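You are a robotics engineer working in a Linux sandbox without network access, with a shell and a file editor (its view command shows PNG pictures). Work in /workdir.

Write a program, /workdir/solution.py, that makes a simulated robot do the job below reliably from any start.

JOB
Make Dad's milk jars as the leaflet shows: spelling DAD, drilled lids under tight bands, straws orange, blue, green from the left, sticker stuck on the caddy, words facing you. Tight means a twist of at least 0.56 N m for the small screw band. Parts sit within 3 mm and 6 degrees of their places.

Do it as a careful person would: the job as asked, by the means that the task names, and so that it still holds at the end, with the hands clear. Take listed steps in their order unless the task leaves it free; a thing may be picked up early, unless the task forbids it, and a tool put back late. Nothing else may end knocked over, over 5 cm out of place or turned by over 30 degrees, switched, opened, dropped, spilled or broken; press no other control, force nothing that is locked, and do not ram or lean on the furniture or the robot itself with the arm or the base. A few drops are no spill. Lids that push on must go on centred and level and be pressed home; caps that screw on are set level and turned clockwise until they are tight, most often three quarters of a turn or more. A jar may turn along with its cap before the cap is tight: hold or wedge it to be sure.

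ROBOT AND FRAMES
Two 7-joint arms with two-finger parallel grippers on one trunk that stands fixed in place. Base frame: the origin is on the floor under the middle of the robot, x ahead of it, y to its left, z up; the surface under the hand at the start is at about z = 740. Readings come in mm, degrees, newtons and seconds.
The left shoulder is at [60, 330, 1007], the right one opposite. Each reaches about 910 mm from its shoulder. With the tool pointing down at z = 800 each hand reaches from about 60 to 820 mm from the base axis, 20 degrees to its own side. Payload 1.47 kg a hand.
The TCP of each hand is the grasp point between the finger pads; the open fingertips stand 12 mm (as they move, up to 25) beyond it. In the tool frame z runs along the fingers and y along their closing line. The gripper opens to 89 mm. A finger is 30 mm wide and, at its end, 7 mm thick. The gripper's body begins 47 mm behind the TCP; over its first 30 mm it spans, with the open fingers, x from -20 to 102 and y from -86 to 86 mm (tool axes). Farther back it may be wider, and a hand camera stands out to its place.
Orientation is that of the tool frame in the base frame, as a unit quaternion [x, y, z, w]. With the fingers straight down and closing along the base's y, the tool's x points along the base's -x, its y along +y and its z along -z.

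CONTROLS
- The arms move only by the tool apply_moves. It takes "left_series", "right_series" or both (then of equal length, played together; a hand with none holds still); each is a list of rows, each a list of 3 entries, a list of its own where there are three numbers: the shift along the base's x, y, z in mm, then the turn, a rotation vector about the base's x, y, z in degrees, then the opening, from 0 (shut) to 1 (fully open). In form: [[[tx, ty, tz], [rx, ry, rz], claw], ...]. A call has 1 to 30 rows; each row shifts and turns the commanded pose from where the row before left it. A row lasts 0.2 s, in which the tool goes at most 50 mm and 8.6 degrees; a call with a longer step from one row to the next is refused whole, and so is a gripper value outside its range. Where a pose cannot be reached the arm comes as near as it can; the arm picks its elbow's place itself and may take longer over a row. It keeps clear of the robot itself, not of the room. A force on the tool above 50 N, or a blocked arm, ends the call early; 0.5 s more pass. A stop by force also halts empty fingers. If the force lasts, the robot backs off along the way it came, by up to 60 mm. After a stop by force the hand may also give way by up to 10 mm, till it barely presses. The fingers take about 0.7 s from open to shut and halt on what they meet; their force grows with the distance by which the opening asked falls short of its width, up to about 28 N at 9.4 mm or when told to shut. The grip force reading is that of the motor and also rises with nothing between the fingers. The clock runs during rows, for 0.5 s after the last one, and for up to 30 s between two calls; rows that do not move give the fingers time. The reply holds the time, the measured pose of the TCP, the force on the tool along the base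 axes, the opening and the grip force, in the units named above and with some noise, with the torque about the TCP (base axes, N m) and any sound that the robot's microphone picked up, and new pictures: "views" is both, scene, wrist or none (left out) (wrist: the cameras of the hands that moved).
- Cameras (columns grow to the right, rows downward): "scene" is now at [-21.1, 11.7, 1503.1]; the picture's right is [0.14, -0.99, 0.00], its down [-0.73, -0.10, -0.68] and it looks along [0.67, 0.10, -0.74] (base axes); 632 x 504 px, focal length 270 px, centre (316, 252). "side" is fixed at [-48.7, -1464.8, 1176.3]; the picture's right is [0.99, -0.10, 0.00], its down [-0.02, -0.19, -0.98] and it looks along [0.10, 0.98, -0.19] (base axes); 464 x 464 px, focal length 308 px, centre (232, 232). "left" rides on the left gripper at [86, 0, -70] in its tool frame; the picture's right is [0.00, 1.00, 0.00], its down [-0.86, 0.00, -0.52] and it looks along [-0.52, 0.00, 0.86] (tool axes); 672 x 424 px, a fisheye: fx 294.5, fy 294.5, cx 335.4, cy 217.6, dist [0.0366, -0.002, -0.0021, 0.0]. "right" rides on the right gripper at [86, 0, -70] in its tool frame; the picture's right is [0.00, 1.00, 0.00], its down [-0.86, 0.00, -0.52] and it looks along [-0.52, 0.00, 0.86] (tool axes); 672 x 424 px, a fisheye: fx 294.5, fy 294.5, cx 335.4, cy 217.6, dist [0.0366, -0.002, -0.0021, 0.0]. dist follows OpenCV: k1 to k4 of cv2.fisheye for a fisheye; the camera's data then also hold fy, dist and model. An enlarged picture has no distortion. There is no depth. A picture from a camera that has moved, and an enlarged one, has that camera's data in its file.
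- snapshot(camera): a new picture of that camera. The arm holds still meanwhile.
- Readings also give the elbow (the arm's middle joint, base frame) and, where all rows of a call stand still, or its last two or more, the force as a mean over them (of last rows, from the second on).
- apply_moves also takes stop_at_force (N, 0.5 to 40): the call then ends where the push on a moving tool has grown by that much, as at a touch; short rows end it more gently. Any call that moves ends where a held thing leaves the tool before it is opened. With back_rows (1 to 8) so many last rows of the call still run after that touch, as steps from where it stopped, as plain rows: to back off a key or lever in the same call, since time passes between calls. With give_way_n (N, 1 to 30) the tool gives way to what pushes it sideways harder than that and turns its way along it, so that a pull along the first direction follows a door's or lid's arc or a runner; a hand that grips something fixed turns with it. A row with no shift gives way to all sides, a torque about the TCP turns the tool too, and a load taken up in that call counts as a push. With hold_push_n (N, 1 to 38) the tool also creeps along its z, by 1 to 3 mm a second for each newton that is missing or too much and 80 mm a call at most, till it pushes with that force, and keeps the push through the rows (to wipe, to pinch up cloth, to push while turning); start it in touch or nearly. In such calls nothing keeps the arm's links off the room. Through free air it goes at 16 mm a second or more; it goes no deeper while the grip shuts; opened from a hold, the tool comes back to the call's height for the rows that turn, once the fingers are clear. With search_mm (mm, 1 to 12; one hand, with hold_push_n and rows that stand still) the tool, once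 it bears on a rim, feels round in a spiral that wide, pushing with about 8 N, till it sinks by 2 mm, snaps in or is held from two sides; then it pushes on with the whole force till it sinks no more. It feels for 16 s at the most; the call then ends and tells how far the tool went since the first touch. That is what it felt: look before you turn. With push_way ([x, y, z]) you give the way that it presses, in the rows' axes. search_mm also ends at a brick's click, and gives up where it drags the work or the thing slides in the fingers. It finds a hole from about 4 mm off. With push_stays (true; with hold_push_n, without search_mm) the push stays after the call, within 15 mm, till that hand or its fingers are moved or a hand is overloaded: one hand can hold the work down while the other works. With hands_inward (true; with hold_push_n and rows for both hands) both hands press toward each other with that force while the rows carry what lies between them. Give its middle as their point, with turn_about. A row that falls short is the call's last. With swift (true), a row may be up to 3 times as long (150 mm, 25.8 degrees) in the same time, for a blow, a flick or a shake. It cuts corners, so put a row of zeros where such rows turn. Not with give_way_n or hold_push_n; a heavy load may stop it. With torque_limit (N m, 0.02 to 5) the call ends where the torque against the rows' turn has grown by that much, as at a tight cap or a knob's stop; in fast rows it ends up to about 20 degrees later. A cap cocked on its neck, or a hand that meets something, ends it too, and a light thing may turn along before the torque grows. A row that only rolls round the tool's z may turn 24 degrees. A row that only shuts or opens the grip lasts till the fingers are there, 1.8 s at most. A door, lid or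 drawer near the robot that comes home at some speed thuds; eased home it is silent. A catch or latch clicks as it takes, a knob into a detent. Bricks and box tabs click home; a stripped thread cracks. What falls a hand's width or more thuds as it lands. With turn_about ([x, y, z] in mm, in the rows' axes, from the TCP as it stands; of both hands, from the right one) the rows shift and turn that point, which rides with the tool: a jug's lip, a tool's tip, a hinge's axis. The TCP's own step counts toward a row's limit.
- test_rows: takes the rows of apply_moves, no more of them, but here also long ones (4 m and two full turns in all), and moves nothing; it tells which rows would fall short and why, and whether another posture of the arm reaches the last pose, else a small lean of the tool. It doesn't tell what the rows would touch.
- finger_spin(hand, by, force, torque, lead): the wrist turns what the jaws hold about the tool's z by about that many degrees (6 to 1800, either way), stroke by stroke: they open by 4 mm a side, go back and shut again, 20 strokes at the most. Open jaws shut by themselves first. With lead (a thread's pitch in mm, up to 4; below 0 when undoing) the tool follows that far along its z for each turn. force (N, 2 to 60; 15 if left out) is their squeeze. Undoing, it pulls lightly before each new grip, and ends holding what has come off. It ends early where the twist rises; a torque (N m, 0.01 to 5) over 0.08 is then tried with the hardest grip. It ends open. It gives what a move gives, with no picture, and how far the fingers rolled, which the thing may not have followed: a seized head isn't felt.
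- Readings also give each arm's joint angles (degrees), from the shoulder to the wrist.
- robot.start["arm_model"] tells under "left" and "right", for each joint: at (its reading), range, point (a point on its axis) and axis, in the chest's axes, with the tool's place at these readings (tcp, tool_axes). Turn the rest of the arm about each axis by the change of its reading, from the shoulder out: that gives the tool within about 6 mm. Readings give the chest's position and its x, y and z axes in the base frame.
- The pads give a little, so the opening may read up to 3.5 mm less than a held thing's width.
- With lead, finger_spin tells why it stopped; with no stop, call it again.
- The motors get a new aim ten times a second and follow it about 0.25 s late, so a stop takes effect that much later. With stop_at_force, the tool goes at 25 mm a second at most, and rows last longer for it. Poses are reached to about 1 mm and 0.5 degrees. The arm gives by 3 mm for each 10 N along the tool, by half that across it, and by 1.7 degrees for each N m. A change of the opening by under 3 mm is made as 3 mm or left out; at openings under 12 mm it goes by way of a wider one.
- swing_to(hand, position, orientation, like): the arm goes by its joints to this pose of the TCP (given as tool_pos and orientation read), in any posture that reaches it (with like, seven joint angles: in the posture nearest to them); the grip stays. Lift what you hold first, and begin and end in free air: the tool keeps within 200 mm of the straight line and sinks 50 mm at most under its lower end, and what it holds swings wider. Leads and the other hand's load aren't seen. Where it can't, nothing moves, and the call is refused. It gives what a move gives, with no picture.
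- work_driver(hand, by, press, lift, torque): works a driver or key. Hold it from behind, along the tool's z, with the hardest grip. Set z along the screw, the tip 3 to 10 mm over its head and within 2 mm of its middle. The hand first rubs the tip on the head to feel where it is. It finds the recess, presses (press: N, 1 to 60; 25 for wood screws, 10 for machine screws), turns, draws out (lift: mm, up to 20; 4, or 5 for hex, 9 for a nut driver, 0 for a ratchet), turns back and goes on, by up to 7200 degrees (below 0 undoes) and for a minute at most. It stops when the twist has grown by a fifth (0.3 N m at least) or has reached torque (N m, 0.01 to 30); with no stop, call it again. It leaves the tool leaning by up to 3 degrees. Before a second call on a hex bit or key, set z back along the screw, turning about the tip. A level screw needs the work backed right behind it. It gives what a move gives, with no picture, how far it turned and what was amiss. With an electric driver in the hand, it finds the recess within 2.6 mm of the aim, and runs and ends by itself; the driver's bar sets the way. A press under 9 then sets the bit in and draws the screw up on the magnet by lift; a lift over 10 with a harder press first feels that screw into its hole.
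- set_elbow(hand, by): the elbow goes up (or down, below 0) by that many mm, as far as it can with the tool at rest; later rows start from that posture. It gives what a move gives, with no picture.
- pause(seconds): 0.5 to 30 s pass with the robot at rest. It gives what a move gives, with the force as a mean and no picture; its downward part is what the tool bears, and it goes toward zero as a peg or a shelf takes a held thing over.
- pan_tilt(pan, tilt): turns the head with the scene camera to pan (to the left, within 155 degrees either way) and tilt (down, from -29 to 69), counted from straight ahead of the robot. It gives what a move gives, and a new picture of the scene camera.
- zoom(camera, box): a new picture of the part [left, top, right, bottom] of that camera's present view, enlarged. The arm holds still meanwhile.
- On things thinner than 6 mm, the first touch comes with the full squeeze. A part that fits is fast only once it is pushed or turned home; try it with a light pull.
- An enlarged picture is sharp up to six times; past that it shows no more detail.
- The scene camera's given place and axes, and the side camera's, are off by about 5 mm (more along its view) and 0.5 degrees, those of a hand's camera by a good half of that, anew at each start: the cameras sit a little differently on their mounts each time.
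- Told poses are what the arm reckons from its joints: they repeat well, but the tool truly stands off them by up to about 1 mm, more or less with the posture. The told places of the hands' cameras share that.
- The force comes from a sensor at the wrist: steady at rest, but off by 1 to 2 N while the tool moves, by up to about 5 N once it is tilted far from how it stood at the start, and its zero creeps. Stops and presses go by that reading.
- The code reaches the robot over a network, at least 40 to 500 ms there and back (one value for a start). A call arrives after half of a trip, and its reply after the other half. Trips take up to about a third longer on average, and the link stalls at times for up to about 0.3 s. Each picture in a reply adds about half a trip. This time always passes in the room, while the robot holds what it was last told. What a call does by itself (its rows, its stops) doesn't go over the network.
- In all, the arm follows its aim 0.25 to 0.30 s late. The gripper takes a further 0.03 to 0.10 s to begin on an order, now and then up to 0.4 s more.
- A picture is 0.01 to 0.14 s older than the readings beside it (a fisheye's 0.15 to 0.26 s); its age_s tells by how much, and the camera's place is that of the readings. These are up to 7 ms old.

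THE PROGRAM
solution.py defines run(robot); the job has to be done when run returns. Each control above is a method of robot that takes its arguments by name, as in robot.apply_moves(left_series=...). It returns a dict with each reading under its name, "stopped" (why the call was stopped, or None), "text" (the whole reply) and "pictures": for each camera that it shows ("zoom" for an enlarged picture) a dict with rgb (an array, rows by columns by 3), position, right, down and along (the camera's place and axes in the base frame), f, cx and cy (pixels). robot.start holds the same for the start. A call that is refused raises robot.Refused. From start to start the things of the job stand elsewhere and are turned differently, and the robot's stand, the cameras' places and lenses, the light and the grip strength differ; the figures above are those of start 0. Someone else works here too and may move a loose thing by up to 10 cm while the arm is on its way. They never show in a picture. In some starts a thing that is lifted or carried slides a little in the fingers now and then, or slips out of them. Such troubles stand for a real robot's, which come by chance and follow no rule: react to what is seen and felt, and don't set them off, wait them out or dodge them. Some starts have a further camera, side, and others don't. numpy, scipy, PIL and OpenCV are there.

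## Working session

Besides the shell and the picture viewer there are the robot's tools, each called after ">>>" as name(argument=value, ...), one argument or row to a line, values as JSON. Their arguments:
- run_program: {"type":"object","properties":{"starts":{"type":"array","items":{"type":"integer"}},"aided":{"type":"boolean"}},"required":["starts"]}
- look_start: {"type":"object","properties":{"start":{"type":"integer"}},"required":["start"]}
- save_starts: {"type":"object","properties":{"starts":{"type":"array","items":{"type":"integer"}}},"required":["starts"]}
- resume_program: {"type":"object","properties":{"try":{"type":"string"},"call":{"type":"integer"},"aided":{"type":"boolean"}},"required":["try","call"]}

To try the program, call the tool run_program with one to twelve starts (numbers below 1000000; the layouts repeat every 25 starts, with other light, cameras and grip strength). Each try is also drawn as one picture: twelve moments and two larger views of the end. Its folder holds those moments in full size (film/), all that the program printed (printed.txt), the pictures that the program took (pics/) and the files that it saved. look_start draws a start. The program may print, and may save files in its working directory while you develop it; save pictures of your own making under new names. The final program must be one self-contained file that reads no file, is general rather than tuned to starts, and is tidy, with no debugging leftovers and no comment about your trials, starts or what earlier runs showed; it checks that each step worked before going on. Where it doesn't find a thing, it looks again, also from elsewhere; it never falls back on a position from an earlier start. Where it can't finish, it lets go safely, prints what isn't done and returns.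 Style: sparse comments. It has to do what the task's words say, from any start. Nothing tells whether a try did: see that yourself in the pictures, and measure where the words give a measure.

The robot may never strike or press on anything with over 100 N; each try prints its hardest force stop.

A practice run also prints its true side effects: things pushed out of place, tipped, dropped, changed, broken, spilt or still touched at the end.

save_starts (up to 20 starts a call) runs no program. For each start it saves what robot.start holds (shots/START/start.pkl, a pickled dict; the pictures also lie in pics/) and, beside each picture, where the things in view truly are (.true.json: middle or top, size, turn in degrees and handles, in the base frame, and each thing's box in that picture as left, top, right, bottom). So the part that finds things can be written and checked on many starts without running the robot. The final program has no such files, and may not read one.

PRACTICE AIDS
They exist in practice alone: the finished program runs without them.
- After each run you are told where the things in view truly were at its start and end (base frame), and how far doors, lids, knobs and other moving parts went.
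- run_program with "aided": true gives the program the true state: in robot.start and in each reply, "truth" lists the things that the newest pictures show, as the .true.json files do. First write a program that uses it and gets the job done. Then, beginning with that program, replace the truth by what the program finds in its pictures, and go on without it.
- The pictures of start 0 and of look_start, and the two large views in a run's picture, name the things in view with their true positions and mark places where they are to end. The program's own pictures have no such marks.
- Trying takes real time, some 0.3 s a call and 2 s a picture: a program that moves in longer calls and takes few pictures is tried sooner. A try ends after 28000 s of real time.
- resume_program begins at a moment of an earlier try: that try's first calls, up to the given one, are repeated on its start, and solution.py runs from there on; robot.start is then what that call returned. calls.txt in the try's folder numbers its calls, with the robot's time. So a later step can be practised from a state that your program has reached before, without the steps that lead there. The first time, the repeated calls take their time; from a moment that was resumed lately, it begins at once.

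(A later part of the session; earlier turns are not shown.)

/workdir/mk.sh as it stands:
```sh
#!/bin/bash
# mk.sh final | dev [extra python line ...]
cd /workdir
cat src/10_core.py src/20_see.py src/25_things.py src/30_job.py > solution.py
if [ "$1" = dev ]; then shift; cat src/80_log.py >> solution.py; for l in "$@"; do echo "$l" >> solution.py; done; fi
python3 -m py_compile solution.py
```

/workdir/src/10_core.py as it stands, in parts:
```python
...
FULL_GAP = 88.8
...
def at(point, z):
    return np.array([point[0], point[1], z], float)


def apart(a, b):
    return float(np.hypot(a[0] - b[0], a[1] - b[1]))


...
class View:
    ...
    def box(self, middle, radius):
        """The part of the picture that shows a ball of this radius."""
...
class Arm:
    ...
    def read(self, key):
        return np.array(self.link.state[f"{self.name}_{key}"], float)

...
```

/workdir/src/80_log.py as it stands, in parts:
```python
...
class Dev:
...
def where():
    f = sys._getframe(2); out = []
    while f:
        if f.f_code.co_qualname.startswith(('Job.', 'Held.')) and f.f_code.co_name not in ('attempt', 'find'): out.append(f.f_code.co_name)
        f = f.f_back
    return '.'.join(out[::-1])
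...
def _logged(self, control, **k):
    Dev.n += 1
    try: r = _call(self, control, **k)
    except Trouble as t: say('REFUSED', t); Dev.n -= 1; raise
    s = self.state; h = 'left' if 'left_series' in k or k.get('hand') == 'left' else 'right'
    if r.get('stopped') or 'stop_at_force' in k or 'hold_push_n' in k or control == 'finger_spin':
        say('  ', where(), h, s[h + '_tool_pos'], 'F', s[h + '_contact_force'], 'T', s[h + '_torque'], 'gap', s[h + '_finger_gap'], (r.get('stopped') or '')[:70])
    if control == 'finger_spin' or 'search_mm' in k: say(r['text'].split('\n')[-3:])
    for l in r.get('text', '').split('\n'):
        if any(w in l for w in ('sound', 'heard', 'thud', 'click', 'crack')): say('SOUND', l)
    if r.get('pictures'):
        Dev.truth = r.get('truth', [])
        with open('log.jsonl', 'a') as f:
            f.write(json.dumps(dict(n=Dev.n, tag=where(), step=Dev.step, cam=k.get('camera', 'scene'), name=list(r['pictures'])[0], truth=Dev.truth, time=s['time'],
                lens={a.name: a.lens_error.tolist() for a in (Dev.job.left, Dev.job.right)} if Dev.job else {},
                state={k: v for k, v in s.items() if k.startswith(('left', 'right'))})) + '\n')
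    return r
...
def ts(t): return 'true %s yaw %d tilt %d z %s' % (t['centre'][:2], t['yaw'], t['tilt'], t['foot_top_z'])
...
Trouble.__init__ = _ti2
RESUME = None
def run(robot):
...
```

```bash
cd /workdir && head -c 3000 runs/031_start10/printed.txt; tail -12 runs/031_start10/calls.txt | cut -c1-400
```

```text
#3 3s ===== checking the hands' cameras time 1.6
#7 9s calibrate find_fingers 0.84 [ 1.75 -0.77  2.14]
#12 18s calibrate find_fingers 0.86 [ 0.51  2.48 -4.36]
#13 20s ===== turning the caddy to the front time 20.0
#18 28s survey caddy 0.80(584,62) 0.65(563,109) 0.57(652,91) 0.57(519,32) 0.51(554,-196) 0.50(550,-265)
#22 34s place_caddy.measure_caddy.see caddy 0.89 [578.52  66.37 774.05] yaw 114.6 tilt 0.0 true [579.0, 67.0] yaw 25 tilt 0 z [740.0, 774.0]
#24 37s place_caddy.see caddy 0.80 [577.27  67.68 773.78] yaw 114.5 tilt 0.0 true [579.0, 67.0] yaw 25 tilt 0 z [740.0, 774.0]
#25 39s    place_caddy left [592.5, 35.4, 777.9] F [-0.1, 0.0, 0.4] T [0.01, -0.01, 0.01] gap 84.0 
#30 56s    place_caddy left [393.4, -4.6, 779.9] F [-0.4, 0.5, -4.1] T [-0.05, 0.16, -0.03] gap 64.0 stopped in row 7 (left hand): the force on the tool changed by as much
#34 60s place_caddy.measure_caddy.see caddy 0.84 [425.51  -5.13 773.86] yaw 0.2 tilt 0.0 true [427.0, -6.0] yaw -90 tilt 0 z [740.0, 774.0]
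#35 62s ===== the sticker time 57.2
#38 66s survey sticker 0.85(579,-217) 0.44(727,436) 0.44(763,-40)
#41 71s stick_sticker.peel_sticker.examine.see sticker 0.84 [ 571.19 -209.45  786.01] yaw -90.1 tilt 0.0 true [570.0, -210.0] yaw -90 tilt 0 z [786.0, 787.0]
#45 78s stick_sticker.peel_sticker.see sticker 0.46 [ 570.17 -208.65  785.94] yaw -89.9 tilt 0.0 true [570.0, -210.0] yaw -90 tilt 0 z [786.0, 787.0]
#49 88s    stick_sticker.peel_sticker left [570.3, -123.5, 774.7] F [-0.2, 0.2, 0.5] T [0.0, -0.04, 0.06] gap 0.0 stopped in row 5 (left hand): the force on the tool changed by as much
#50 105s    stick_sticker.peel_sticker left [569.9, -123.3, 774.6] F [-2.9, 2.3, 20.7] T [0.0, 0.06, 0.04] gap 0.0 
#51 107s stick_sticker.peel_sticker.see sticker 0.48 [ 570.23 -208.72  786.14] yaw -90.1 tilt 0.0 true [570.0, -210.0] yaw -90 tilt 0 z [786.0, 787.0]
#53 128s    stick_sticker.peel_sticker right [539.2, -204.5, 796.8] F [2.4, 3.9, -1.4] T [-0.23, -0.08, -0.53] gap 23.7 
#63 208s stick_sticker.lay_sticker.see caddy 0.83 [426.06  -7.13 774.11] yaw 0.2 tilt 0.0 true [427.0, -6.0] yaw -90 tilt 0 z [740.0, 774.0]
#64 209s stick_sticker.lay_sticker.see sticker 0.72 [390.91  -7.57 793.15] yaw -90.6 tilt 20.8 true [391.0, -7.0] yaw -90 tilt 22 z [785.0, 801.0]
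#70 217s stick_sticker.lay_sticker.see sticker 0.74 [393.07  -7.95 783.6 ] yaw -89.9 tilt 22.6 true [394.0, -8.0] yaw -89 tilt 22 z [776.0, 792.0]
#76 225s stick_sticker.lay_sticker.see sticker 0.74 [392.91  -6.81 784.73] yaw -89.8 tilt 22.8 true [394.0, -7.0] yaw -89 tilt 22 z [777.0, 793.0]
#82 232s stick_sticker.lay_sticker.see sticker 0.74 [393.9   -7.97 783.48] yaw -89.8 tilt 22.9 true [395.0, -8.0] yaw -89 tilt 22 z [776.0, 792.0]
#88 242s stick_sticker.lay_sticker.see sticker 0.74 [392.8   -7.18 782.97] yaw -89.7 tilt 22.8 true [394.0, -7.0] yaw -89 tilt 22 z [776.0, 791.0]
#99 259s    stick_sticker.lay_sticker left [368.5, -0.6, 811.1] F [-0.5, -0.1, 0.7] T [0.03, -0.13, -0.02] gap 38.7 
#100 263s    stick_sticker111 161.2 s apply_moves
112 162.1 s apply_moves
113 163.7 s apply_moves
114 165.9 s apply_moves
115 166.8 s apply_moves
116 167.7 s apply_moves
117 168.9 s apply_moves
118 169.8 s apply_moves
119 170.7 s swing_to
120 172.0 s apply_moves
121 173.6 s apply_moves
122 176.0 s swing_to
```

```bash
cd /workdir && python3 - <<'E'
import re
p='src/80_log.py';s=open(p).read()
s=s.replace("""    if control == 'finger_spin' or""","""    with open('moves.txt', 'a') as f:
        rows = k.get(h + '_series')
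        what = ('n%d d%s r%s g%.1f' % (len(rows), np.sum([x[0] for x in rows], 0), np.sum([x[1] for x in rows], 0), rows[-1][2] * FULL_GAP)) if rows else ''
        opts = {a: b for a, b in k.items() if not a.endswith('_series') and a not in ('like', 'orientation', 'box', 'push_way')}
        print('#%d %.1f' % (Dev.n, s['time']), where(), control, h[0], what, opts or '', *(() if r.get('pictures') else ('->', s[h + '_tool_pos'], 'F', s[h + '_contact_force'], 'T', s[h + '_torque'], 'g', s[h + '_finger_gap'], 'j', np.round(s[h + '_joint angles']).astype(int), (r.get('stopped') or '')[:90])), file=f)
    if any(where().endswith(t) for t in PEEK) and not r.get('pictures'):
        Dev.n += 1
        q = self.robot.zoom(camera='scene', box=Dev.job.head.whole.box(at(Dev.job.caddy_pos, 800), 150))
        with open('log.jsonl', 'a') as f: f.write(json.dumps(dict(n=Dev.n, tag='peek', step=Dev.step, cam='scene', name='zoom', truth=q.get('truth', []), time=s['time'], lens={}, state={k: v for k, v in s.items() if k.startswith(('left', 'right'))})) + '\\n')
        with open('moves.txt', 'a') as f: print('      PEEK', [(t['name'][-7:], ts(t)) for t in q.get('truth', []) if apart(t['centre'], Dev.job.caddy_pos) < 130], file=f)
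    if control == 'finger_spin' or""")
s=s.replace("RESUME = None","RESUME = None; PEEK = ()")
open(p,'w').write(s)
E
cat > rs.sh <<'E'
#!/bin/bash
# rs.sh RUN 'step name' [extra lines]  -> dev build that resumes at that step; prints the call number
cd /workdir
run=$1; step=$2; shift; shift
line=$(grep -F "\"step\": \"$step\"" runs/$run/state.jsonl | head -1)
./mk.sh dev "RESUME=r'''$line'''" "$@"
echo "$line" | python3 -c "import json,sys;print('call',json.loads(sys.stdin.read())['n'])"
E
chmod +x rs.sh; ./rs.sh 031_start10 'the sticker' 'TRIES=1' "UNTIL='jar 1'" "PEEK=('lay_sticker','press_sticker')"; head -5 runs/031_start10/calls.txt; wc -l runs/031_start10/calls.txt; sed -n 33,38p runs/031_start10/calls.txt
```

```text
call 35
1 0.1 s snapshot
2 0.3 s snapshot
3 1.6 s pan_tilt
4 4.2 s swing_to
5 5.6 s apply_moves
122 runs/031_start10/calls.txt
33 54.0 s apply_moves
34 54.2 s zoom
35 57.2 s swing_to
36 57.3 s zoom
37 57.9 s zoom
38 58.5 s zoom
```

View /workdir/runs/031_start10/film.png

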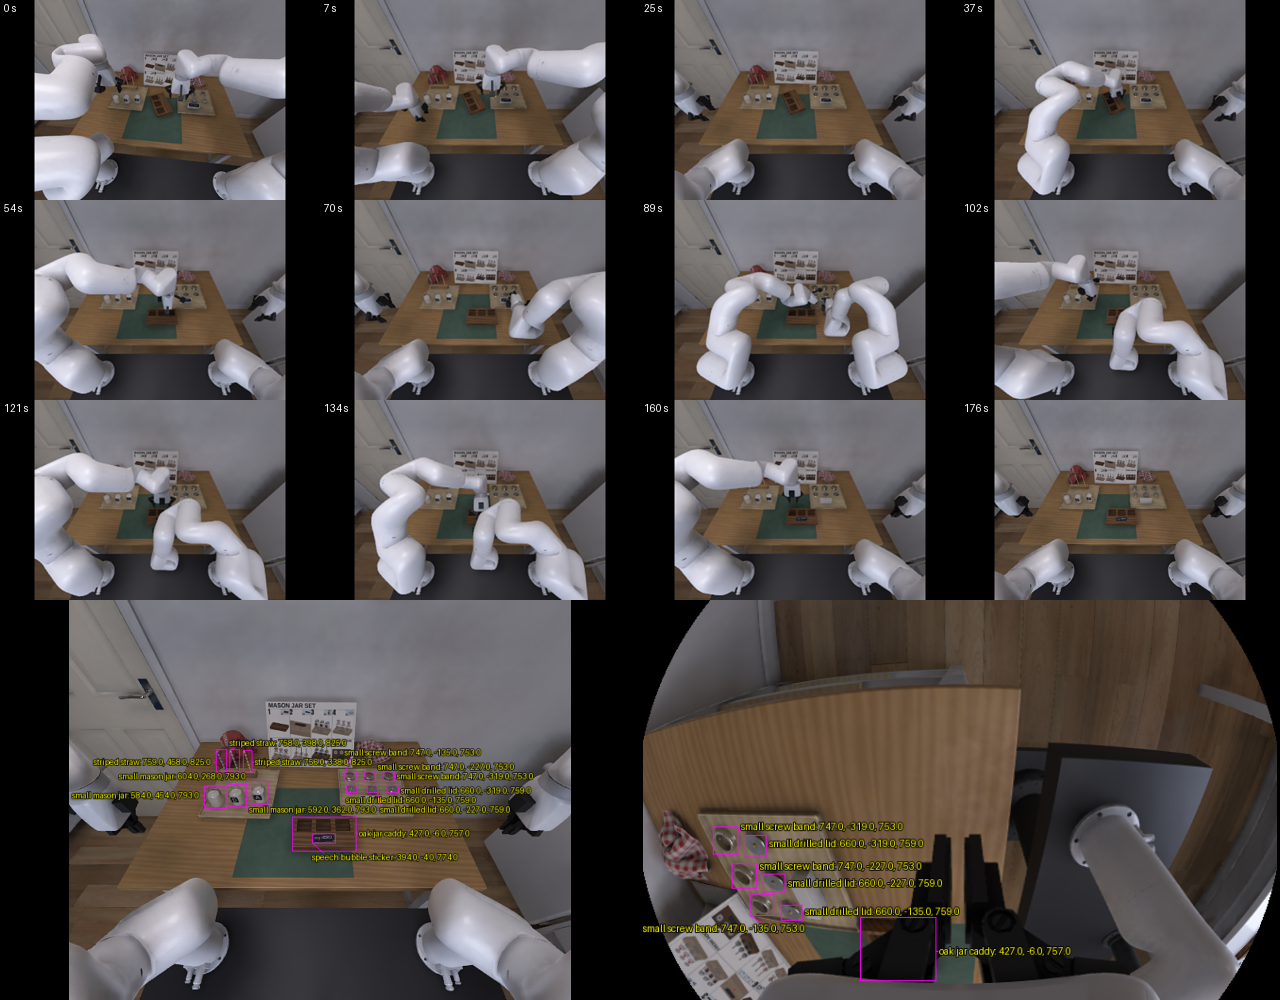

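```bash
cd /workdir && ls runs | head -5; ls runs/001*/pics | grep png; ls pics | head -50
```

```text
003_start0
004_start3
005_start0
006_start0
007_start0
a.png
b.png
leaf.png
m.png
m0.png
m1.png
m2.png
truth.txtls: cannot access 'runs/001*/pics': No such file or directory
```

View /workdir/pics/leaf.png

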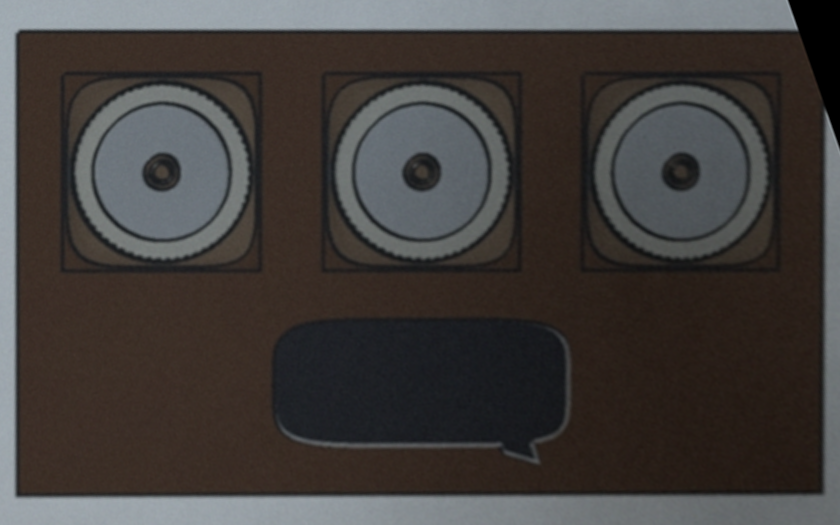

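View /workdir/start0/pics/000_scene.png

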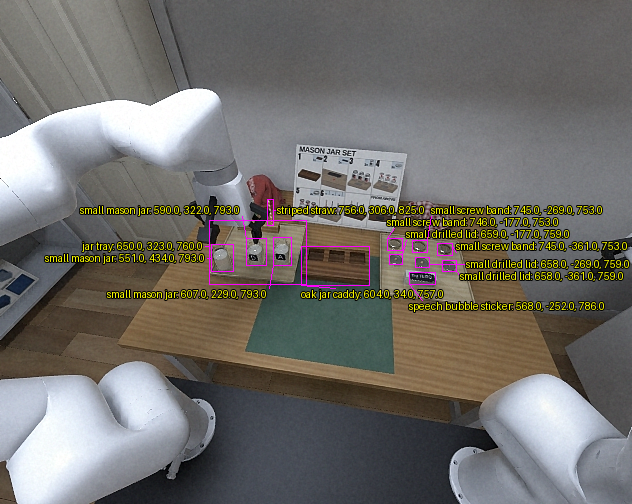

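```bash
cd /workdir && ls runs/003_start0/pics runs/004_start3/pics | grep png | head -40
```

```text
000_left.png
000_right.png
000_scene.png
000_side.png
001_zoom.png
002_zoom.png
003_zoom.png
004_zoom.png
005_zoom.png
006_zoom.png
007_zoom.png
008_zoom.png
009_zoom.png
010_zoom.png
000_left.png
000_right.png
000_scene.png
000_side.png
```

View /workdir/runs/003_start0/pics/001_zoom.png

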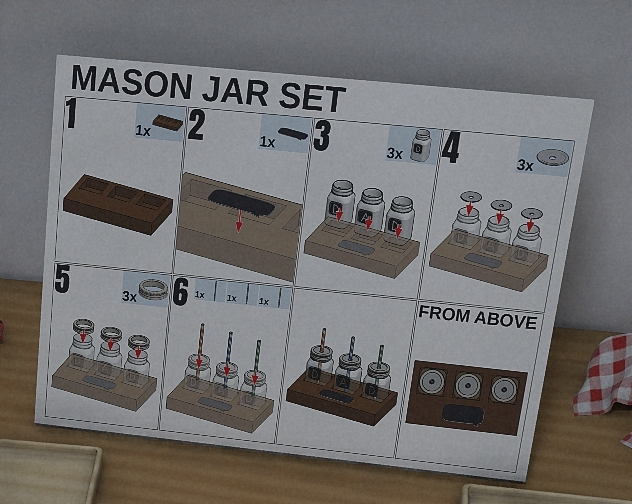

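>>> resume_program(
  try="031_start10",
  call=35,
  aided=true,
)

```text
start 10: the program ran to its end; ended at 173 s after 117 calls; force stops 0; side effects: none; picture: runs/032_start10/film.png
truly, at the start (base frame, mm): oak jar caddy middle [579.0, 67.0, 757.0], turned 25.0 degrees; small mason jar middle [592.0, 362.0, 793.0], turned -91.0 degrees; small drilled lid middle [660.0, -135.0, 759.0], turned -90.0 degrees; striped straw middle [756.0, 338.0, 825.0], turned -91.0 degrees; small mason jar middle [604.0, 268.0, 793.0], turned -91.0 degrees; small drilled lid middle [660.0, -227.0, 759.0], turned -90.0 degrees; striped straw middle [759.0, 458.0, 825.0], turned -91.0 degrees; small mason jar middle [584.0, 454.0, 793.0], turned 79.0 degrees; small drilled lid middle [660.0, -319.0, 759.0], turned -90.0 degrees; striped straw middle [758.0, 398.0, 825.0], turned -91.0 degrees; speech bubble sticker middle [570.0, -210.0, 786.0], turned -90.0 degrees; small screw band middle [747.0, -135.0, 753.0], turned -90.0 degrees; small screw band middle [747.0, -319.0, 753.0], turned -90.0 degrees; small screw band middle [747.0, -227.0, 753.0], turned -90.0 degrees; lid tray middle [655.0, -230.0, 763.0], turned -90.0 degrees; jar tray middle [652.0, 360.0, 760.0], turned -91.0 degrees
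truly, at the end (base frame, mm): oak jar caddy middle [427.0, -6.0, 757.0], turned -90.0 degrees; small mason jar middle [592.0, 362.0, 793.0], turned -91.0 degrees; small drilled lid middle [660.0, -135.0, 759.0], turned -90.0 degrees; striped straw middle [756.0, 338.0, 825.0], turned -91.0 degrees; small mason jar middle [604.0, 268.0, 793.0], turned -91.0 degrees; small drilled lid middle [660.0, -227.0, 759.0], turned -90.0 degrees; striped straw middle [759.0, 458.0, 825.0], turned -91.0 degrees; small mason jar middle [584.0, 454.0, 793.0], turned 79.0 degrees; small drilled lid middle [660.0, -319.0, 759.0], turned -90.0 degrees; striped straw middle [758.0, 398.0, 825.0], turned -91.0 degrees; speech bubble sticker middle [395.0, -6.0, 774.0], turned -86.0 degrees; small screw band middle [747.0, -135.0, 753.0], turned -90.0 degrees; small screw band middle [747.0, -319.0, 753.0], turned -90.0 degrees; small screw band middle [747.0, -227.0, 753.0], turned -90.0 degrees
 0.44(727,436) 0.44(763,-40)
#44 61s stick_sticker.peel_sticker.examine.see sticker 0.83 [ 570.67 -208.86  785.95] yaw -90.0 tilt 0.0 true [570.0, -210.0] yaw -90 tilt 0 z [786.0, 787.0]
#48 67s stick_sticker.peel_sticker.see sticker 0.46 [ 570.   -208.34  785.67] yaw -90.1 tilt 0.0 true [570.0, -210.0] yaw -90 tilt 0 z [786.0, 787.0]
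#52 79s    stick_sticker.peel_sticker left [570.6, -124.0, 774.7] F [0.0, 0.4, 0.6] T [-0.01, 0.02, 0.03] gap 0.0 stopped in row 5 (left hand): the force on the tool changed by as much
#53 94s    stick_sticker.peel_sticker left [570.3, -123.9, 774.5] F [-2.0, 1.3, 20.2] T [0.0, 0.04, 0.07] gap 0.0 
#54 96s stick_sticker.peel_sticker.see sticker 0.47 [ 570.11 -208.76  786.15] yaw -90.2 tilt 0.0 true [570.0, -210.0] yaw -90 tilt 0 z [786.0, 787.0]
#56 119s    stick_sticker.peel_sticker right [538.4, -204.1, 796.3] F [2.5, 3.7, -1.4] T [-0.22, -0.07, -0.49] gap 23.7 
#69 198s stick_sticker.lay_sticker.see caddy 0.83 [426.11  -6.98 774.11] yaw 0.2 tilt 0.0 true [427.0, -6.0] yaw -90 tilt 0 z [740.0, 774.0]
#70 200s stick_sticker.lay_sticker.see sticker 0.72 [391.44  -7.47 793.26] yaw -90.8 tilt 20.3 true [392.0, -7.0] yaw -90 tilt 22 z [786.0, 801.0]
#81 211s stick_sticker.lay_sticker.see sticker 0.74 [392.65  -7.38 783.86] yaw -89.8 tilt 22.1 true [394.0, -7.0] yaw -89 tilt 22 z [777.0, 792.0]
#88 218s stick_sticker.lay_sticker.see sticker 0.74 [393.47  -7.27 784.97] yaw -89.8 tilt 22.3 true [395.0, -7.0] yaw -89 tilt 22 z [778.0, 793.0]
#111 246s    stick_sticker.lay_sticker left [368.7, -1.6, 810.8] F [-0.9, 0.2, 0.5] T [-0.01, -0.16, 0.0] gap 38.5 
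#113 251s    stick_sticker.lay_sticker left [371.7, -1.1, 808.3] F [-0.8, 0.1, 0.9] T [-0.01, -0.14, -0.02] gap 38.5 stopped in row 13 (left hand): the force on the tool changed by as muc
#139 284s    stick_sticker.press_sticker left [392.5, -6.3, 799.2] F [-0.5, 0.2, 1.1] T [0.03, -0.04, 0.01] gap 0.0 stopped in row 6 (left hand): the force on the tool changed by as much
#141 289s    stick_sticker.press_sticker left [392.4, -6.3, 798.9] F [-6.8, 6.2, 28.3] T [0.13, 0.26, 0.0] gap 0.0 
#146 294s TROUBLE stick_sticker.press_sticker the left hand did not reach [392.  -6. 806.]
the sticker: the left hand did not reach [392.  -6. 806.]
#152 303s END [] ['the sticker', 'jar 1', 'jar 2', 'jar 3', 'lid 1', 'lid 2', 'lid 3', 'band 1', 'tightening band 1', 'band 2', 'tightening band 2', 'band 3', 'tightening band 3', 'the green straw', 'the blue straw', 'the orange straw', 'the last look']
```

```bash
cd /workdir && ls runs | tail -1; grep -n -A200 'lay_sticker' runs/032_start10/moves.txt | cut -c1-260 | sed 's/stick_sticker.//; s/apply_moves//' | tail -90
```

```text
032_start10
28:#63 100.4 lay_sticker  r n17 d[-178.9   203.25    4.12] r[-0.13  0.1   0.12] g0.0  -> [359.4, -0.8, 839.9] F [2.7, 3.4, -1.4] T [-0.21, -0.05, -0.46] g 0.5 j [ 61  44  21 134  78 -81  82] 
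29-      PEEK [('r caddy', 'true [427.0, -6.0] yaw -90 tilt 0 z [740.0, 774.0]'), ('sticker', 'true [391.0, -8.0] yaw -90 tilt 22 z [820.0, 835.0]')]
30:#65 101.9 lay_sticker  r n3 d[  0.4    0.05 -34.68] r[0. 0. 0.] g0.0  -> [360.3, -0.3, 805.6] F [2.4, 3.8, -1.2] T [-0.23, -0.05, -0.51] g 0.5 j [ 66  49  16 131  77 -80  86] 
31-      PEEK [('r caddy', 'true [427.0, -6.0] yaw -90 tilt 0 z [740.0, 774.0]'), ('sticker', 'true [392.0, -7.0] yaw -90 tilt 22 z [786.0, 801.0]')]
32:#67 104.4 lay_sticker  l n8 d[ -24.89 -205.13  -49.2 ] r[ 0.34  0.   30.34] g88.8  -> [425.2, -6.4, 900.0] F [-0.5, 0.3, 0.2] T [-0.05, -0.07, 0.0] g 88.9 j [ 35   9   8 117  -1  54  44] 
33-      PEEK [('r caddy', 'true [427.0, -6.0] yaw -90 tilt 0 z [740.0, 774.0]'), ('sticker', 'true [392.0, -7.0] yaw -90 tilt 22 z [786.0, 801.0]')]
34:#69 104.4 lay_sticker.see zoom r  {'camera': 'left'}
35:#70 104.4 lay_sticker.see zoom r  {'camera': 'left'}
36:#71 106.1 lay_sticker  r n1 d[ 1.67 -0.06 -8.58] r[-0.51 -0.    1.02] g0.0  -> [361.7, -0.6, 796.7] F [2.6, 3.6, -1.3] T [-0.22, -0.04, -0.48] g 0.5 j [ 66  50  15 131  76 -80  87] 
37-      PEEK [('r caddy', 'true [427.0, -6.0] yaw -90 tilt 0 z [740.0, 774.0]'), ('sticker', 'true [394.0, -7.0] yaw -89 tilt 22 z [776.0, 792.0]')]
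38:#73 107.2 lay_sticker  r n1 d[0.19 0.03 0.36] r[ 0.31  0.   -0.07] g0.0  -> [361.7, -0.8, 796.9] F [2.7, 3.6, -1.3] T [-0.22, -0.03, -0.48] g 0.5 j [ 66  50  15 132  75 -80  87] 
39-      PEEK [('r caddy', 'true [427.0, -6.0] yaw -90 tilt 0 z [740.0, 774.0]'), ('sticker', 'true [394.0, -7.0] yaw -89 tilt 22 z [777.0, 792.0]')]
40:#75 108.3 lay_sticker  r n1 d[0.19 0.17 0.22] r[ 0.04 -0.05  0.03] g0.0  -> [361.7, -0.8, 796.8] F [2.8, 3.4, -1.2] T [-0.21, -0.02, -0.45] g 0.5 j [ 66  50  15 132  75 -80  87] 
41-      PEEK [('r caddy', 'true [427.0, -6.0] yaw -90 tilt 0 z [740.0, 774.0]'), ('sticker', 'true [394.0, -7.0] yaw -89 tilt 22 z [777.0, 792.0]')]
42:#77 109.4 lay_sticker  r n1 d[0.19 0.17 0.29] r[ 0.04 -0.05  0.03] g0.0  -> [362.6, -0.7, 797.9] F [2.7, 3.6, -1.1] T [-0.21, -0.01, -0.48] g 0.5 j [ 66  50  15 132  75 -80  87] 
43-      PEEK [('r caddy', 'true [427.0, -6.0] yaw -90 tilt 0 z [740.0, 774.0]'), ('sticker', 'true [395.0, -7.0] yaw -89 tilt 22 z [778.0, 793.0]')]
44:#79 110.5 lay_sticker  r n1 d[-0.44  0.1  -0.48] r[ 0.04 -0.05  0.03] g0.0  -> [361.5, -0.6, 796.7] F [2.6, 3.7, -1.0] T [-0.22, 0.0, -0.49] g 0.5 j [ 66  50  15 132  75 -80  87] 
45-      PEEK [('r caddy', 'true [427.0, -6.0] yaw -90 tilt 0 z [740.0, 774.0]'), ('sticker', 'true [394.0, -7.0] yaw -89 tilt 22 z [777.0, 792.0]')]
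46:#81 110.5 lay_sticker.see zoom r  {'camera': 'left'}
47:#82 111.9 lay_sticker  r n1 d[0.8  0.34 1.4 ] r[-0.13 -0.   -0.05] g0.0  -> [362.7, 0.2, 798.8] F [2.9, 3.6, -0.7] T [-0.21, 0.05, -0.49] g 0.5 j [ 66  50  15 131  75 -80  87] 
48-      PEEK [('r caddy', 'true [427.0, -6.0] yaw -90 tilt 0 z [740.0, 774.0]'), ('sticker', 'true [395.0, -6.0] yaw -89 tilt 22 z [779.0, 794.0]')]
49:#84 113.0 lay_sticker  r n1 d[-0.28 -0.32 -0.49] r[-0.07  0.08  0.04] g0.0  -> [362.6, -0.7, 797.9] F [2.7, 3.5, -1.3] T [-0.21, -0.04, -0.47] g 0.5 j [ 66  50  15 132  75 -80  87] 
50-      PEEK [('r caddy', 'true [427.0, -6.0] yaw -90 tilt 0 z [740.0, 774.0]'), ('sticker', 'true [395.0, -7.0] yaw -89 tilt 22 z [778.0, 793.0]')]
51:#86 114.1 lay_sticker  r n1 d[-0.21  0.31  0.14] r[-0.03  0.03  0.08] g0.0  -> [362.6, -0.5, 798.1] F [2.6, 3.6, -1.6] T [-0.22, -0.09, -0.48] g 0.5 j [ 66  50  15 132  75 -80  87] 
52-      PEEK [('r caddy', 'true [427.0, -6.0] yaw -90 tilt 0 z [740.0, 774.0]'), ('sticker', 'true [395.0, -7.0] yaw -89 tilt 22 z [778.0, 793.0]')]
53:#88 114.1 lay_sticker.see zoom r  {'camera': 'left'}
54:#89 115.6 lay_sticker  r n1 d[ 0.    0.   -3.65] r[0. 0. 0.] g0.0  -> [362.3, -0.0, 794.3] F [2.8, 3.5, -1.3] T [-0.2, -0.02, -0.46] g 0.5 j [ 66  51  15 131  75 -80  87] 
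55-      PEEK [('r caddy', 'true [427.0, -6.0] yaw -90 tilt 0 z [740.0, 774.0]'), ('sticker', 'true [395.0, -6.0] yaw -89 tilt 22 z [774.0, 789.0]')]
56:#91 116.7 lay_sticker  r n1 d[ 0.21 -0.35  0.1 ] r[0. 0. 0.] g0.0  -> [362.3, -0.0, 794.2] F [2.7, 3.7, -1.2] T [-0.22, -0.02, -0.5] g 0.5 j [ 66  51  15 131  75 -80  87] 
57-      PEEK [('r caddy', 'true [427.0, -6.0] yaw -90 tilt 0 z [740.0, 774.0]'), ('sticker', 'true [394.0, -6.0] yaw -89 tilt 22 z [774.0, 789.0]')]
58:#93 117.8 lay_sticker  r n1 d[ 0.21 -0.35  0.17] r[0. 0. 0.] g0.0  -> [362.4, -0.9, 795.0] F [2.7, 3.4, -1.5] T [-0.21, -0.06, -0.46] g 0.5 j [ 66  51  15 131  75 -80  87] 
59-      PEEK [('r caddy', 'true [427.0, -6.0] yaw -90 tilt 0 z [740.0, 774.0]'), ('sticker', 'true [394.0, -7.0] yaw -89 tilt 22 z [775.0, 790.0]')]
60:#95 118.8 lay_sticker  r n1 d[ 0.14  0.28 -0.39] r[0. 0. 0.] g0.0  -> [362.4, 0.2, 794.2] F [2.7, 3.4, -1.3] T [-0.21, -0.04, -0.46] g 0.5 j [ 66  51  15 131  75 -80  87] 
61-      PEEK [('r caddy', 'true [427.0, -6.0] yaw -90 tilt 0 z [740.0, 774.0]'), ('sticker', 'true [395.0, -6.0] yaw -89 tilt 22 z [774.0, 789.0]')]
62:#97 120.0 lay_sticker  r n1 d[ 0.14 -0.49  0.17] r[0. 0. 0.] g0.0  -> [362.3, -1.0, 794.1] F [2.7, 3.5, -1.1] T [-0.21, 0.0, -0.48] g 0.5 j [ 66  51  15 131  75 -80  88] 
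63-      PEEK [('r caddy', 'true [427.0, -6.0] yaw -90 tilt 0 z [740.0, 774.0]'), ('sticker', 'true [395.0, -7.0] yaw -89 tilt 22 z [774.0, 789.0]')]
64:#99 122.4 lay_sticker  l n7 d[-30.34   4.91 -47.29] r[ 0.07 32.   -0.22] g39.0  -> [395.7, -0.8, 853.1] F [-0.6, -0.3, 0.4] T [0.06, -0.12, -0.04] g 38.5 j [31 28  6 99 16 80 30] 
65-      PEEK [('r caddy', 'true [427.0, -6.0] yaw -90 tilt 0 z [740.0, 774.0]'), ('sticker', 'true [395.0, -7.0] yaw -89 tilt 22 z [774.0, 789.0]')]
66:#101 123.5 lay_sticker  l n1 d[-15.48  -0.14 -24.03] r[-0.17  0.31  0.  ] g39.0  -> [380.1, -0.8, 829.8] F [-0.2, 0.4, 0.5] T [-0.06, -0.1, 0.02] g 38.5 j [ 31  28   6 103  16  76  30] 
67-      PEEK [('r caddy', 'true [427.0, -6.0] yaw -90 tilt 0 z [740.0, 774.0]'), ('sticker', 'true [395.0, -7.0] yaw -89 tilt 22 z [774.0, 789.0]')]
68:#103 124.6 lay_sticker  l n1 d[ 0.09 -0.1  -0.51] r[-0.1  -0.03  0.08] g39.0  -> [379.9, -0.6, 828.0] F [-0.6, 0.0, 0.5] T [0.02, -0.13, -0.01] g 38.5 j [ 31  28   6 103  16  76  30] 
69-      PEEK [('r caddy', 'true [427.0, -6.0] yaw -90 tilt 0 z [740.0, 774.0]'), ('sticker', 'true [395.0, -7.0] yaw -89 tilt 22 z [774.0, 789.0]')]
70:#105 125.7 lay_sticker  l n1 d[ 0.23 -0.24  0.75] r[-0.12 -0.11  0.  ] g39.0  -> [379.6, -1.5, 829.1] F [-0.5, 0.1, 0.2] T [0.01, -0.09, -0.01] g 38.5 j [ 31  28   7 104  17  75  30] 
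71-      PEEK [('r caddy', 'true [427.0, -6.0] yaw -90 tilt 0 z [740.0, 774.0]'), ('sticker', 'true [395.0, -7.0] yaw -89 tilt 22 z [774.0, 789.0]')]
72:#107 126.8 lay_sticker  l n1 d[ 0.44  0.39 -0.02] r[ 0.21 -0.11 -0.01] g39.0  -> [380.7, -0.4, 829.0] F [-0.9, -0.1, 0.5] T [0.03, -0.16, -0.02] g 38.5 j [ 31  28   6 104  17  75  29] 
73-      PEEK [('r caddy', 'true [427.0, -6.0] yaw -90 tilt 0 z [740.0, 774.0]'), ('sticker', 'true [395.0, -7.0] yaw -89 tilt 22 z [774.0, 789.0]')]
74:#109 127.9 lay_sticker  l n1 d[-0.33 -0.38  0.05] r[ 0.21 -0.11 -0.01] g39.0  -> [379.6, -0.9, 829.2] F [-0.8, 0.0, 0.3] T [0.02, -0.14, -0.01] g 38.5 j [ 31  28   6 104  16  75  30] 
75-      PEEK [('r caddy', 'true [427.0, -6.0] yaw -90 tilt 0 z [740.0, 774.0]'), ('sticker', 'true [394.0, -7.0] yaw -89 tilt 22 z [774.0, 789.0]')]
76:#111 130.6 lay_sticker  l n9 d[-11.04  -0.08 -18.79] r[0. 0. 0.] g39.0 {'stop_at_force': 3} -> [368.7, -1.6, 810.8] F [-0.9, 0.2, 0.5] T [-0.01, -0.16, 0.0] g 38.5 j [ 32  28   7 107  17  72  30] 
77-      PEEK [('r caddy', 'true [427.0, -6.0] yaw -90 tilt 0 z [740.0, 774.0]'), ('sticker', 'true [395.0, -7.0] yaw -89 tilt 22 z [774.0, 789.0]')]
78:#113 134.0 lay_sticker  l n17 d[ 4.53  0.64 -3.3 ] r[0. 0. 0.] g39.0 {'stop_at_force': 1} -> [371.7, -1.1, 808.3] F [-0.8, 0.1, 0.9] T [-0.01, -0.14, -0.02] g 38.5 j [ 32  29   7 106  17  72  30] stopped in row 13 (left hand): the f
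79-      PEEK [('r caddy', 'true [427.0, -6.0] yaw -90 tilt 0 z [740.0, 774.0]'), ('sticker', 'true [395.0, -7.0] yaw -89 tilt 22 z [774.0, 789.0]')]
80:#115 135.8 lay_sticker  r n2 d[0. 0. 3.] r[0. 0. 0.] g6.0  -> [362.9, -0.6, 796.9] F [3.0, 3.6, -1.5] T [-0.21, -0.04, -0.49] g 6.0 j [ 66  50  15 131  75 -80  87] 
81-      PEEK [('r caddy', 'true [427.0, -6.0] yaw -90 tilt 0 z [740.0, 774.0]'), ('sticker', 'true [395.0, -5.0] yaw -87 tilt 21 z [774.0, 789.0]')]
82:#117 137.3 lay_sticker  r n3 d[0. 0. 0.] r[0. 0. 0.] g6.0  -> [362.9, -0.6, 796.9] F [2.7, 4.0, -1.3] T [-0.24, -0.03, -0.54] g 6.0 j [ 66  50  15 131  75 -80  87] 
83-      PEEK [('r caddy', 'true [427.0, -6.0] yaw -90 tilt 0 z [740.0, 774.0]'), ('sticker', 'true [395.0, -6.0] yaw -87 tilt 21 z [774.0, 789.0]')]
84:#119 141.2 lay_sticker  r n15 d[-13.94  -0.21   5.54] r[0. 0. 0.] g6.0  -> [348.6, -1.2, 803.4] F [2.8, 3.9, -1.3] T [-0.22, -0.04, -0.52] g 6.0 j [ 70  49  13 133  78 -78  88] 
85-      PEEK [('r caddy', 'true [427.0, -6.0] yaw -90 tilt 0 z [740.0, 774.0]'), ('sticker', 'true [395.0, -6.0] yaw -86 tilt 5 z [774.0, 778.0]')]
86:#121 142.7 lay_sticker  r n3 d[-6.   -0.02  0.  ] r[0. 0. 0.] g6.0  -> [342.9, -1.0, 803.3] F [2.8, 3.5, -1.3] T [-0.2, -0.03, -0.47] g 6.0 j [ 70  49  14 133  79 -78  88] 
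87-      PEEK [('r caddy', 'true [427.0, -6.0] yaw -90 tilt 0 z [740.0, 774.0]'), ('sticker', 'true [395.0, -6.0] yaw -86 tilt 5 z [774.0, 778.0]')]
88:#123 144.0 lay_sticker  l n2 d[-5.09 -0.02  3.18] r[0. 0. 0.] g39.0  -> [366.3, -1.0, 811.9] F [-0.6, -0.2, 0.7] T [0.05, -0.14, -0.03] g 38.5 j [ 32  28   7 107  17  72  30] 
89-      PEEK [('r caddy', 'true [427.0, -6.0] yaw -90 tilt 0 z [740.0, 774.0]'), ('sticker', 'true [395.0, -6.0] yaw -86 tilt 5 z [774.0, 778.0]')]
90:#125 145.3 lay_sticker  l n2 d[10.6   0.04 16.96] r[0. 0. 0.] g39.0  -> [377.0, -0.3, 828.9] F [-0.7, 0.0, 0.4] T [0.03, -0.12, -0.02] g 38.5 j [ 31  27   7 104  16  75  30] 
91-      PEEK [('r caddy', 'true [427.0, -6.0] yaw -90 tilt 0 z [740.0, 774.0]'), ('sticker', 'true [395.0, -6.0] yaw -86 tilt 5 z [774.0, 778.0]')]
92:#127 147.4 lay_sticker  l n6 d[ 78.91  53.42 101.1 ] r[ -0.12 -31.58  -0.24] g39.0  -> [456.1, 52.8, 930.5] F [-0.1, -0.1, 0.3] T [0.02, -0.02, 0.01] g 38.5 j [ 32   5   2 117   0  58  35] 
93-      PEEK [('r caddy', 'true [427.0, -6.0] yaw -90 tilt 0 z [740.0, 774.0]'), ('sticker', 'true [395.0, -6.0] yaw -86 tilt 5 z [774.0, 778.0]')]
94:#129 148.5 lay_sticker  r n1 d[ 0.  0. 30.] r[0. 0. 0.] g6.0  -> [343.6, -0.7, 833.2] F [2.8, 3.7, -0.9] T [-0.21, 0.0, -0.49] g 6.0 j [ 70  43  15 135  81 -78  84] 
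95-      PEEK [('r caddy', 'true [427.0, -6.0] yaw -90 tilt 0 z [740.0, 774.0]'), ('sticker', 'true [395.0, -6.0] yaw -86 tilt 5 z [774.0, 778.0]')]
96:#131 150.8 lay_sticker  r n7 d[  92.94 -136.25   91.8 ] r[0. 0. 0.] g6.0  -> [436.4, -137.7, 925.0] F [2.7, 3.6, -1.7] T [-0.22, -0.11, -0.5] g 6.0 j [ 53  14   5 161  60 -66  84] 
97-      PEEK [('r caddy', 'true [427.0, -6.0] yaw -90 tilt 0 z [740.0, 774.0]'), ('sticker', 'true [395.0, -6.0] yaw -86 tilt 5 z [774.0, 778.0]')]
98:#133 154.7 lay_sticker swing_to r  {'hand': 'right', 'position': [300.0, -500.0, 1000.0]} -> [299.1, -499.9, 1000.1] F [0.2, -0.1, -0.2] T [0.01, 0.03, 0.0] g 6.0 j [-36 -37   0 144   0  73  55] 
99-      PEEK [('r caddy', 'true [427.0, -6.0] yaw -90 tilt 0 z [740.0, 774.0]'), ('sticker', 'true [395.0, -6.0] yaw -86 tilt 5 z [774.0, 778.0]')]
100-#135 156.6 press_sticker  l n5 d[ -63.79  -59.49 -110.1 ] r[-0.23 -0.34  0.07] g0.0  -> [391.6, -7.2, 818.8] F [-0.4, 0.3, 0.4] T [-0.03, -0.06, 0.0] g 0.0 j [ 39  13   7 127  -2  39  47] 
101-      PEEK [('r caddy', 'true [427.0, -6.0] yaw -90 tilt 0 z [740.0, 774.0]'), ('sticker', 'true [395.0, -6.0] yaw -86 tilt 5 z [774.0, 778.0]')]
102-#137 157.7 press_sticker  l n1 d[  0.51   0.11 -12.8 ] r[0. 0. 0.] g0.0  -> [393.0, -6.5, 806.8] F [-0.4, -0.1, 0.5] T [0.02, -0.07, 0.0] g 0.0 j [ 38  15   7 128  -3  38  47] 
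103-      PEEK [('r caddy', 'true [427.0, -6.0] yaw -90 tilt 0 z [740.0, 774.0]'), ('sticker', 'true [395.0, -6.0] yaw -86 tilt 5 z [774.0, 778.0]')]
104-#139 159.8 press_sticker  l n9 d[  0.    0.  -16.8] r[0. 0. 0.] g0.0 {'stop_at_force': 3} -> [392.5, -6.3, 799.2] F [-0.5, 0.2, 1.1] T [0.03, -0.04, 0.01] g 0.0 j [ 39  16   7 128  -3  36  48] stopped in row 6 (left hand): the forc
105-      PEEK [('r caddy', 'true [427.0, -6.0] yaw -90 tilt 0 z [740.0, 774.0]'), ('sticker', 'true [395.0, -6.0] yaw -86 tilt 0 z [774.0, 775.0]')]
106-#141 162.3 press_sticker  l n8 d[0. 0. 0.] r[0. 0. 0.] g0.0 {'hold_push_n': 25} -> [392.4, -6.3, 798.9] F [-6.8, 6.2, 28.3] T [0.13, 0.26, 0.0] g 0.0 j [ 38  16   7 128  -3  36  47] 
107-      PEEK [('r caddy', 'true [427.0, -6.0] yaw -90 tilt 0 z [740.0, 774.0]'), ('sticker', 'true [395.0, -6.0] yaw -86 tilt 0 z [774.0, 775.0]')]
108-#143 163.3 press_sticker  l n1 d[0.  0.  7.1] r[0. 0. 0.] g0.0  -> [392.4, -6.4, 799.1] F [-1.3, 0.2, 12.1] T [0.0, 0.11, 0.01] g 0.0 j [ 38  16   7 128  -3  36  47] 
109-      PEEK [('r caddy', 'true [427.0, -6.0] yaw -90 tilt 0 z [740.0, 774.0]'), ('sticker', 'true [395.0, -6.0] yaw -86 tilt 0 z [774.0, 775.0]')]
110-#145 164.4 press_sticker  l n1 d[0.  0.1 6.9] r[0. 0. 0.] g0.0  -> [391.2, -4.6, 799.3] F [0.3, -0.9, 2.5] T [-0.05, -0.04, 0.02] g 0.0 j [ 38  15   7 128  -3  36  48] 
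111-      PEEK [('r caddy', 'true [427.0, -6.0] yaw -90 tilt 0 z [740.0, 774.0]'), ('sticker', 'true [395.0, -6.0] yaw -86 tilt 0 z [774.0, 775.0]')]
112-#147 165.9 let_go  r n3 d[ 0.  0. 15.] r[0. 0. 0.] g6.0  -> [299.9, -499.9, 1014.7] F [0.1, 0.0, -0.4] T [-0.03, 0.01, -0.01] g 6.0 j [-36 -37   0 142   0  75  55] 
113-#148 166.8 let_go  r n1 d[0. 0. 0.] r[0. 0. 0.] g6.0  -> [299.9, -499.9, 1014.8] F [0.1, 0.0, -0.5] T [-0.01, 0.01, -0.01] g 6.0 j [-36 -37   0 142   0  75  55] 
114-#149 167.7 let_go swing_to r  {'hand': 'right', 'position': [300.0, -500.0, 1000.0]} -> [299.9, -499.9, 999.8] F [0.2, -0.1, -0.1] T [0.0, 0.01, 0.01] g 6.0 j [-36 -37   0 144   0  73  55] 
115-#150 169.0 let_go  l n3 d[ 0.  0. 15.] r[0. 0. 0.] g0.0  -> [389.8, -3.5, 813.1] F [-0.5, 0.2, 0.2] T [-0.02, -0.07, 0.0] g 0.0 j [ 38  14   7 128  -3  38  47] 
116-#151 170.6 let_go  l n5 d[  0.    0.  121.9] r[0. 0. 0.] g0.0  -> [390.3, -4.1, 935.0] F [-0.4, -0.2, 0.2] T [0.05, -0.06, 0.0] g 0.0 j [ 38   2   8 120   0  58  46] 
117-#152 173.0 let_go swing_to l  {'hand': 'left', 'position': [300.0, 500.0, 1000.0]} -> [299.5, 500.0, 1000.1] F [0.1, 0.3, 0.2] T [-0.04, 0.0, 0.0] g 0.0 j [-36 -36   0 144   0  73  54] 
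```

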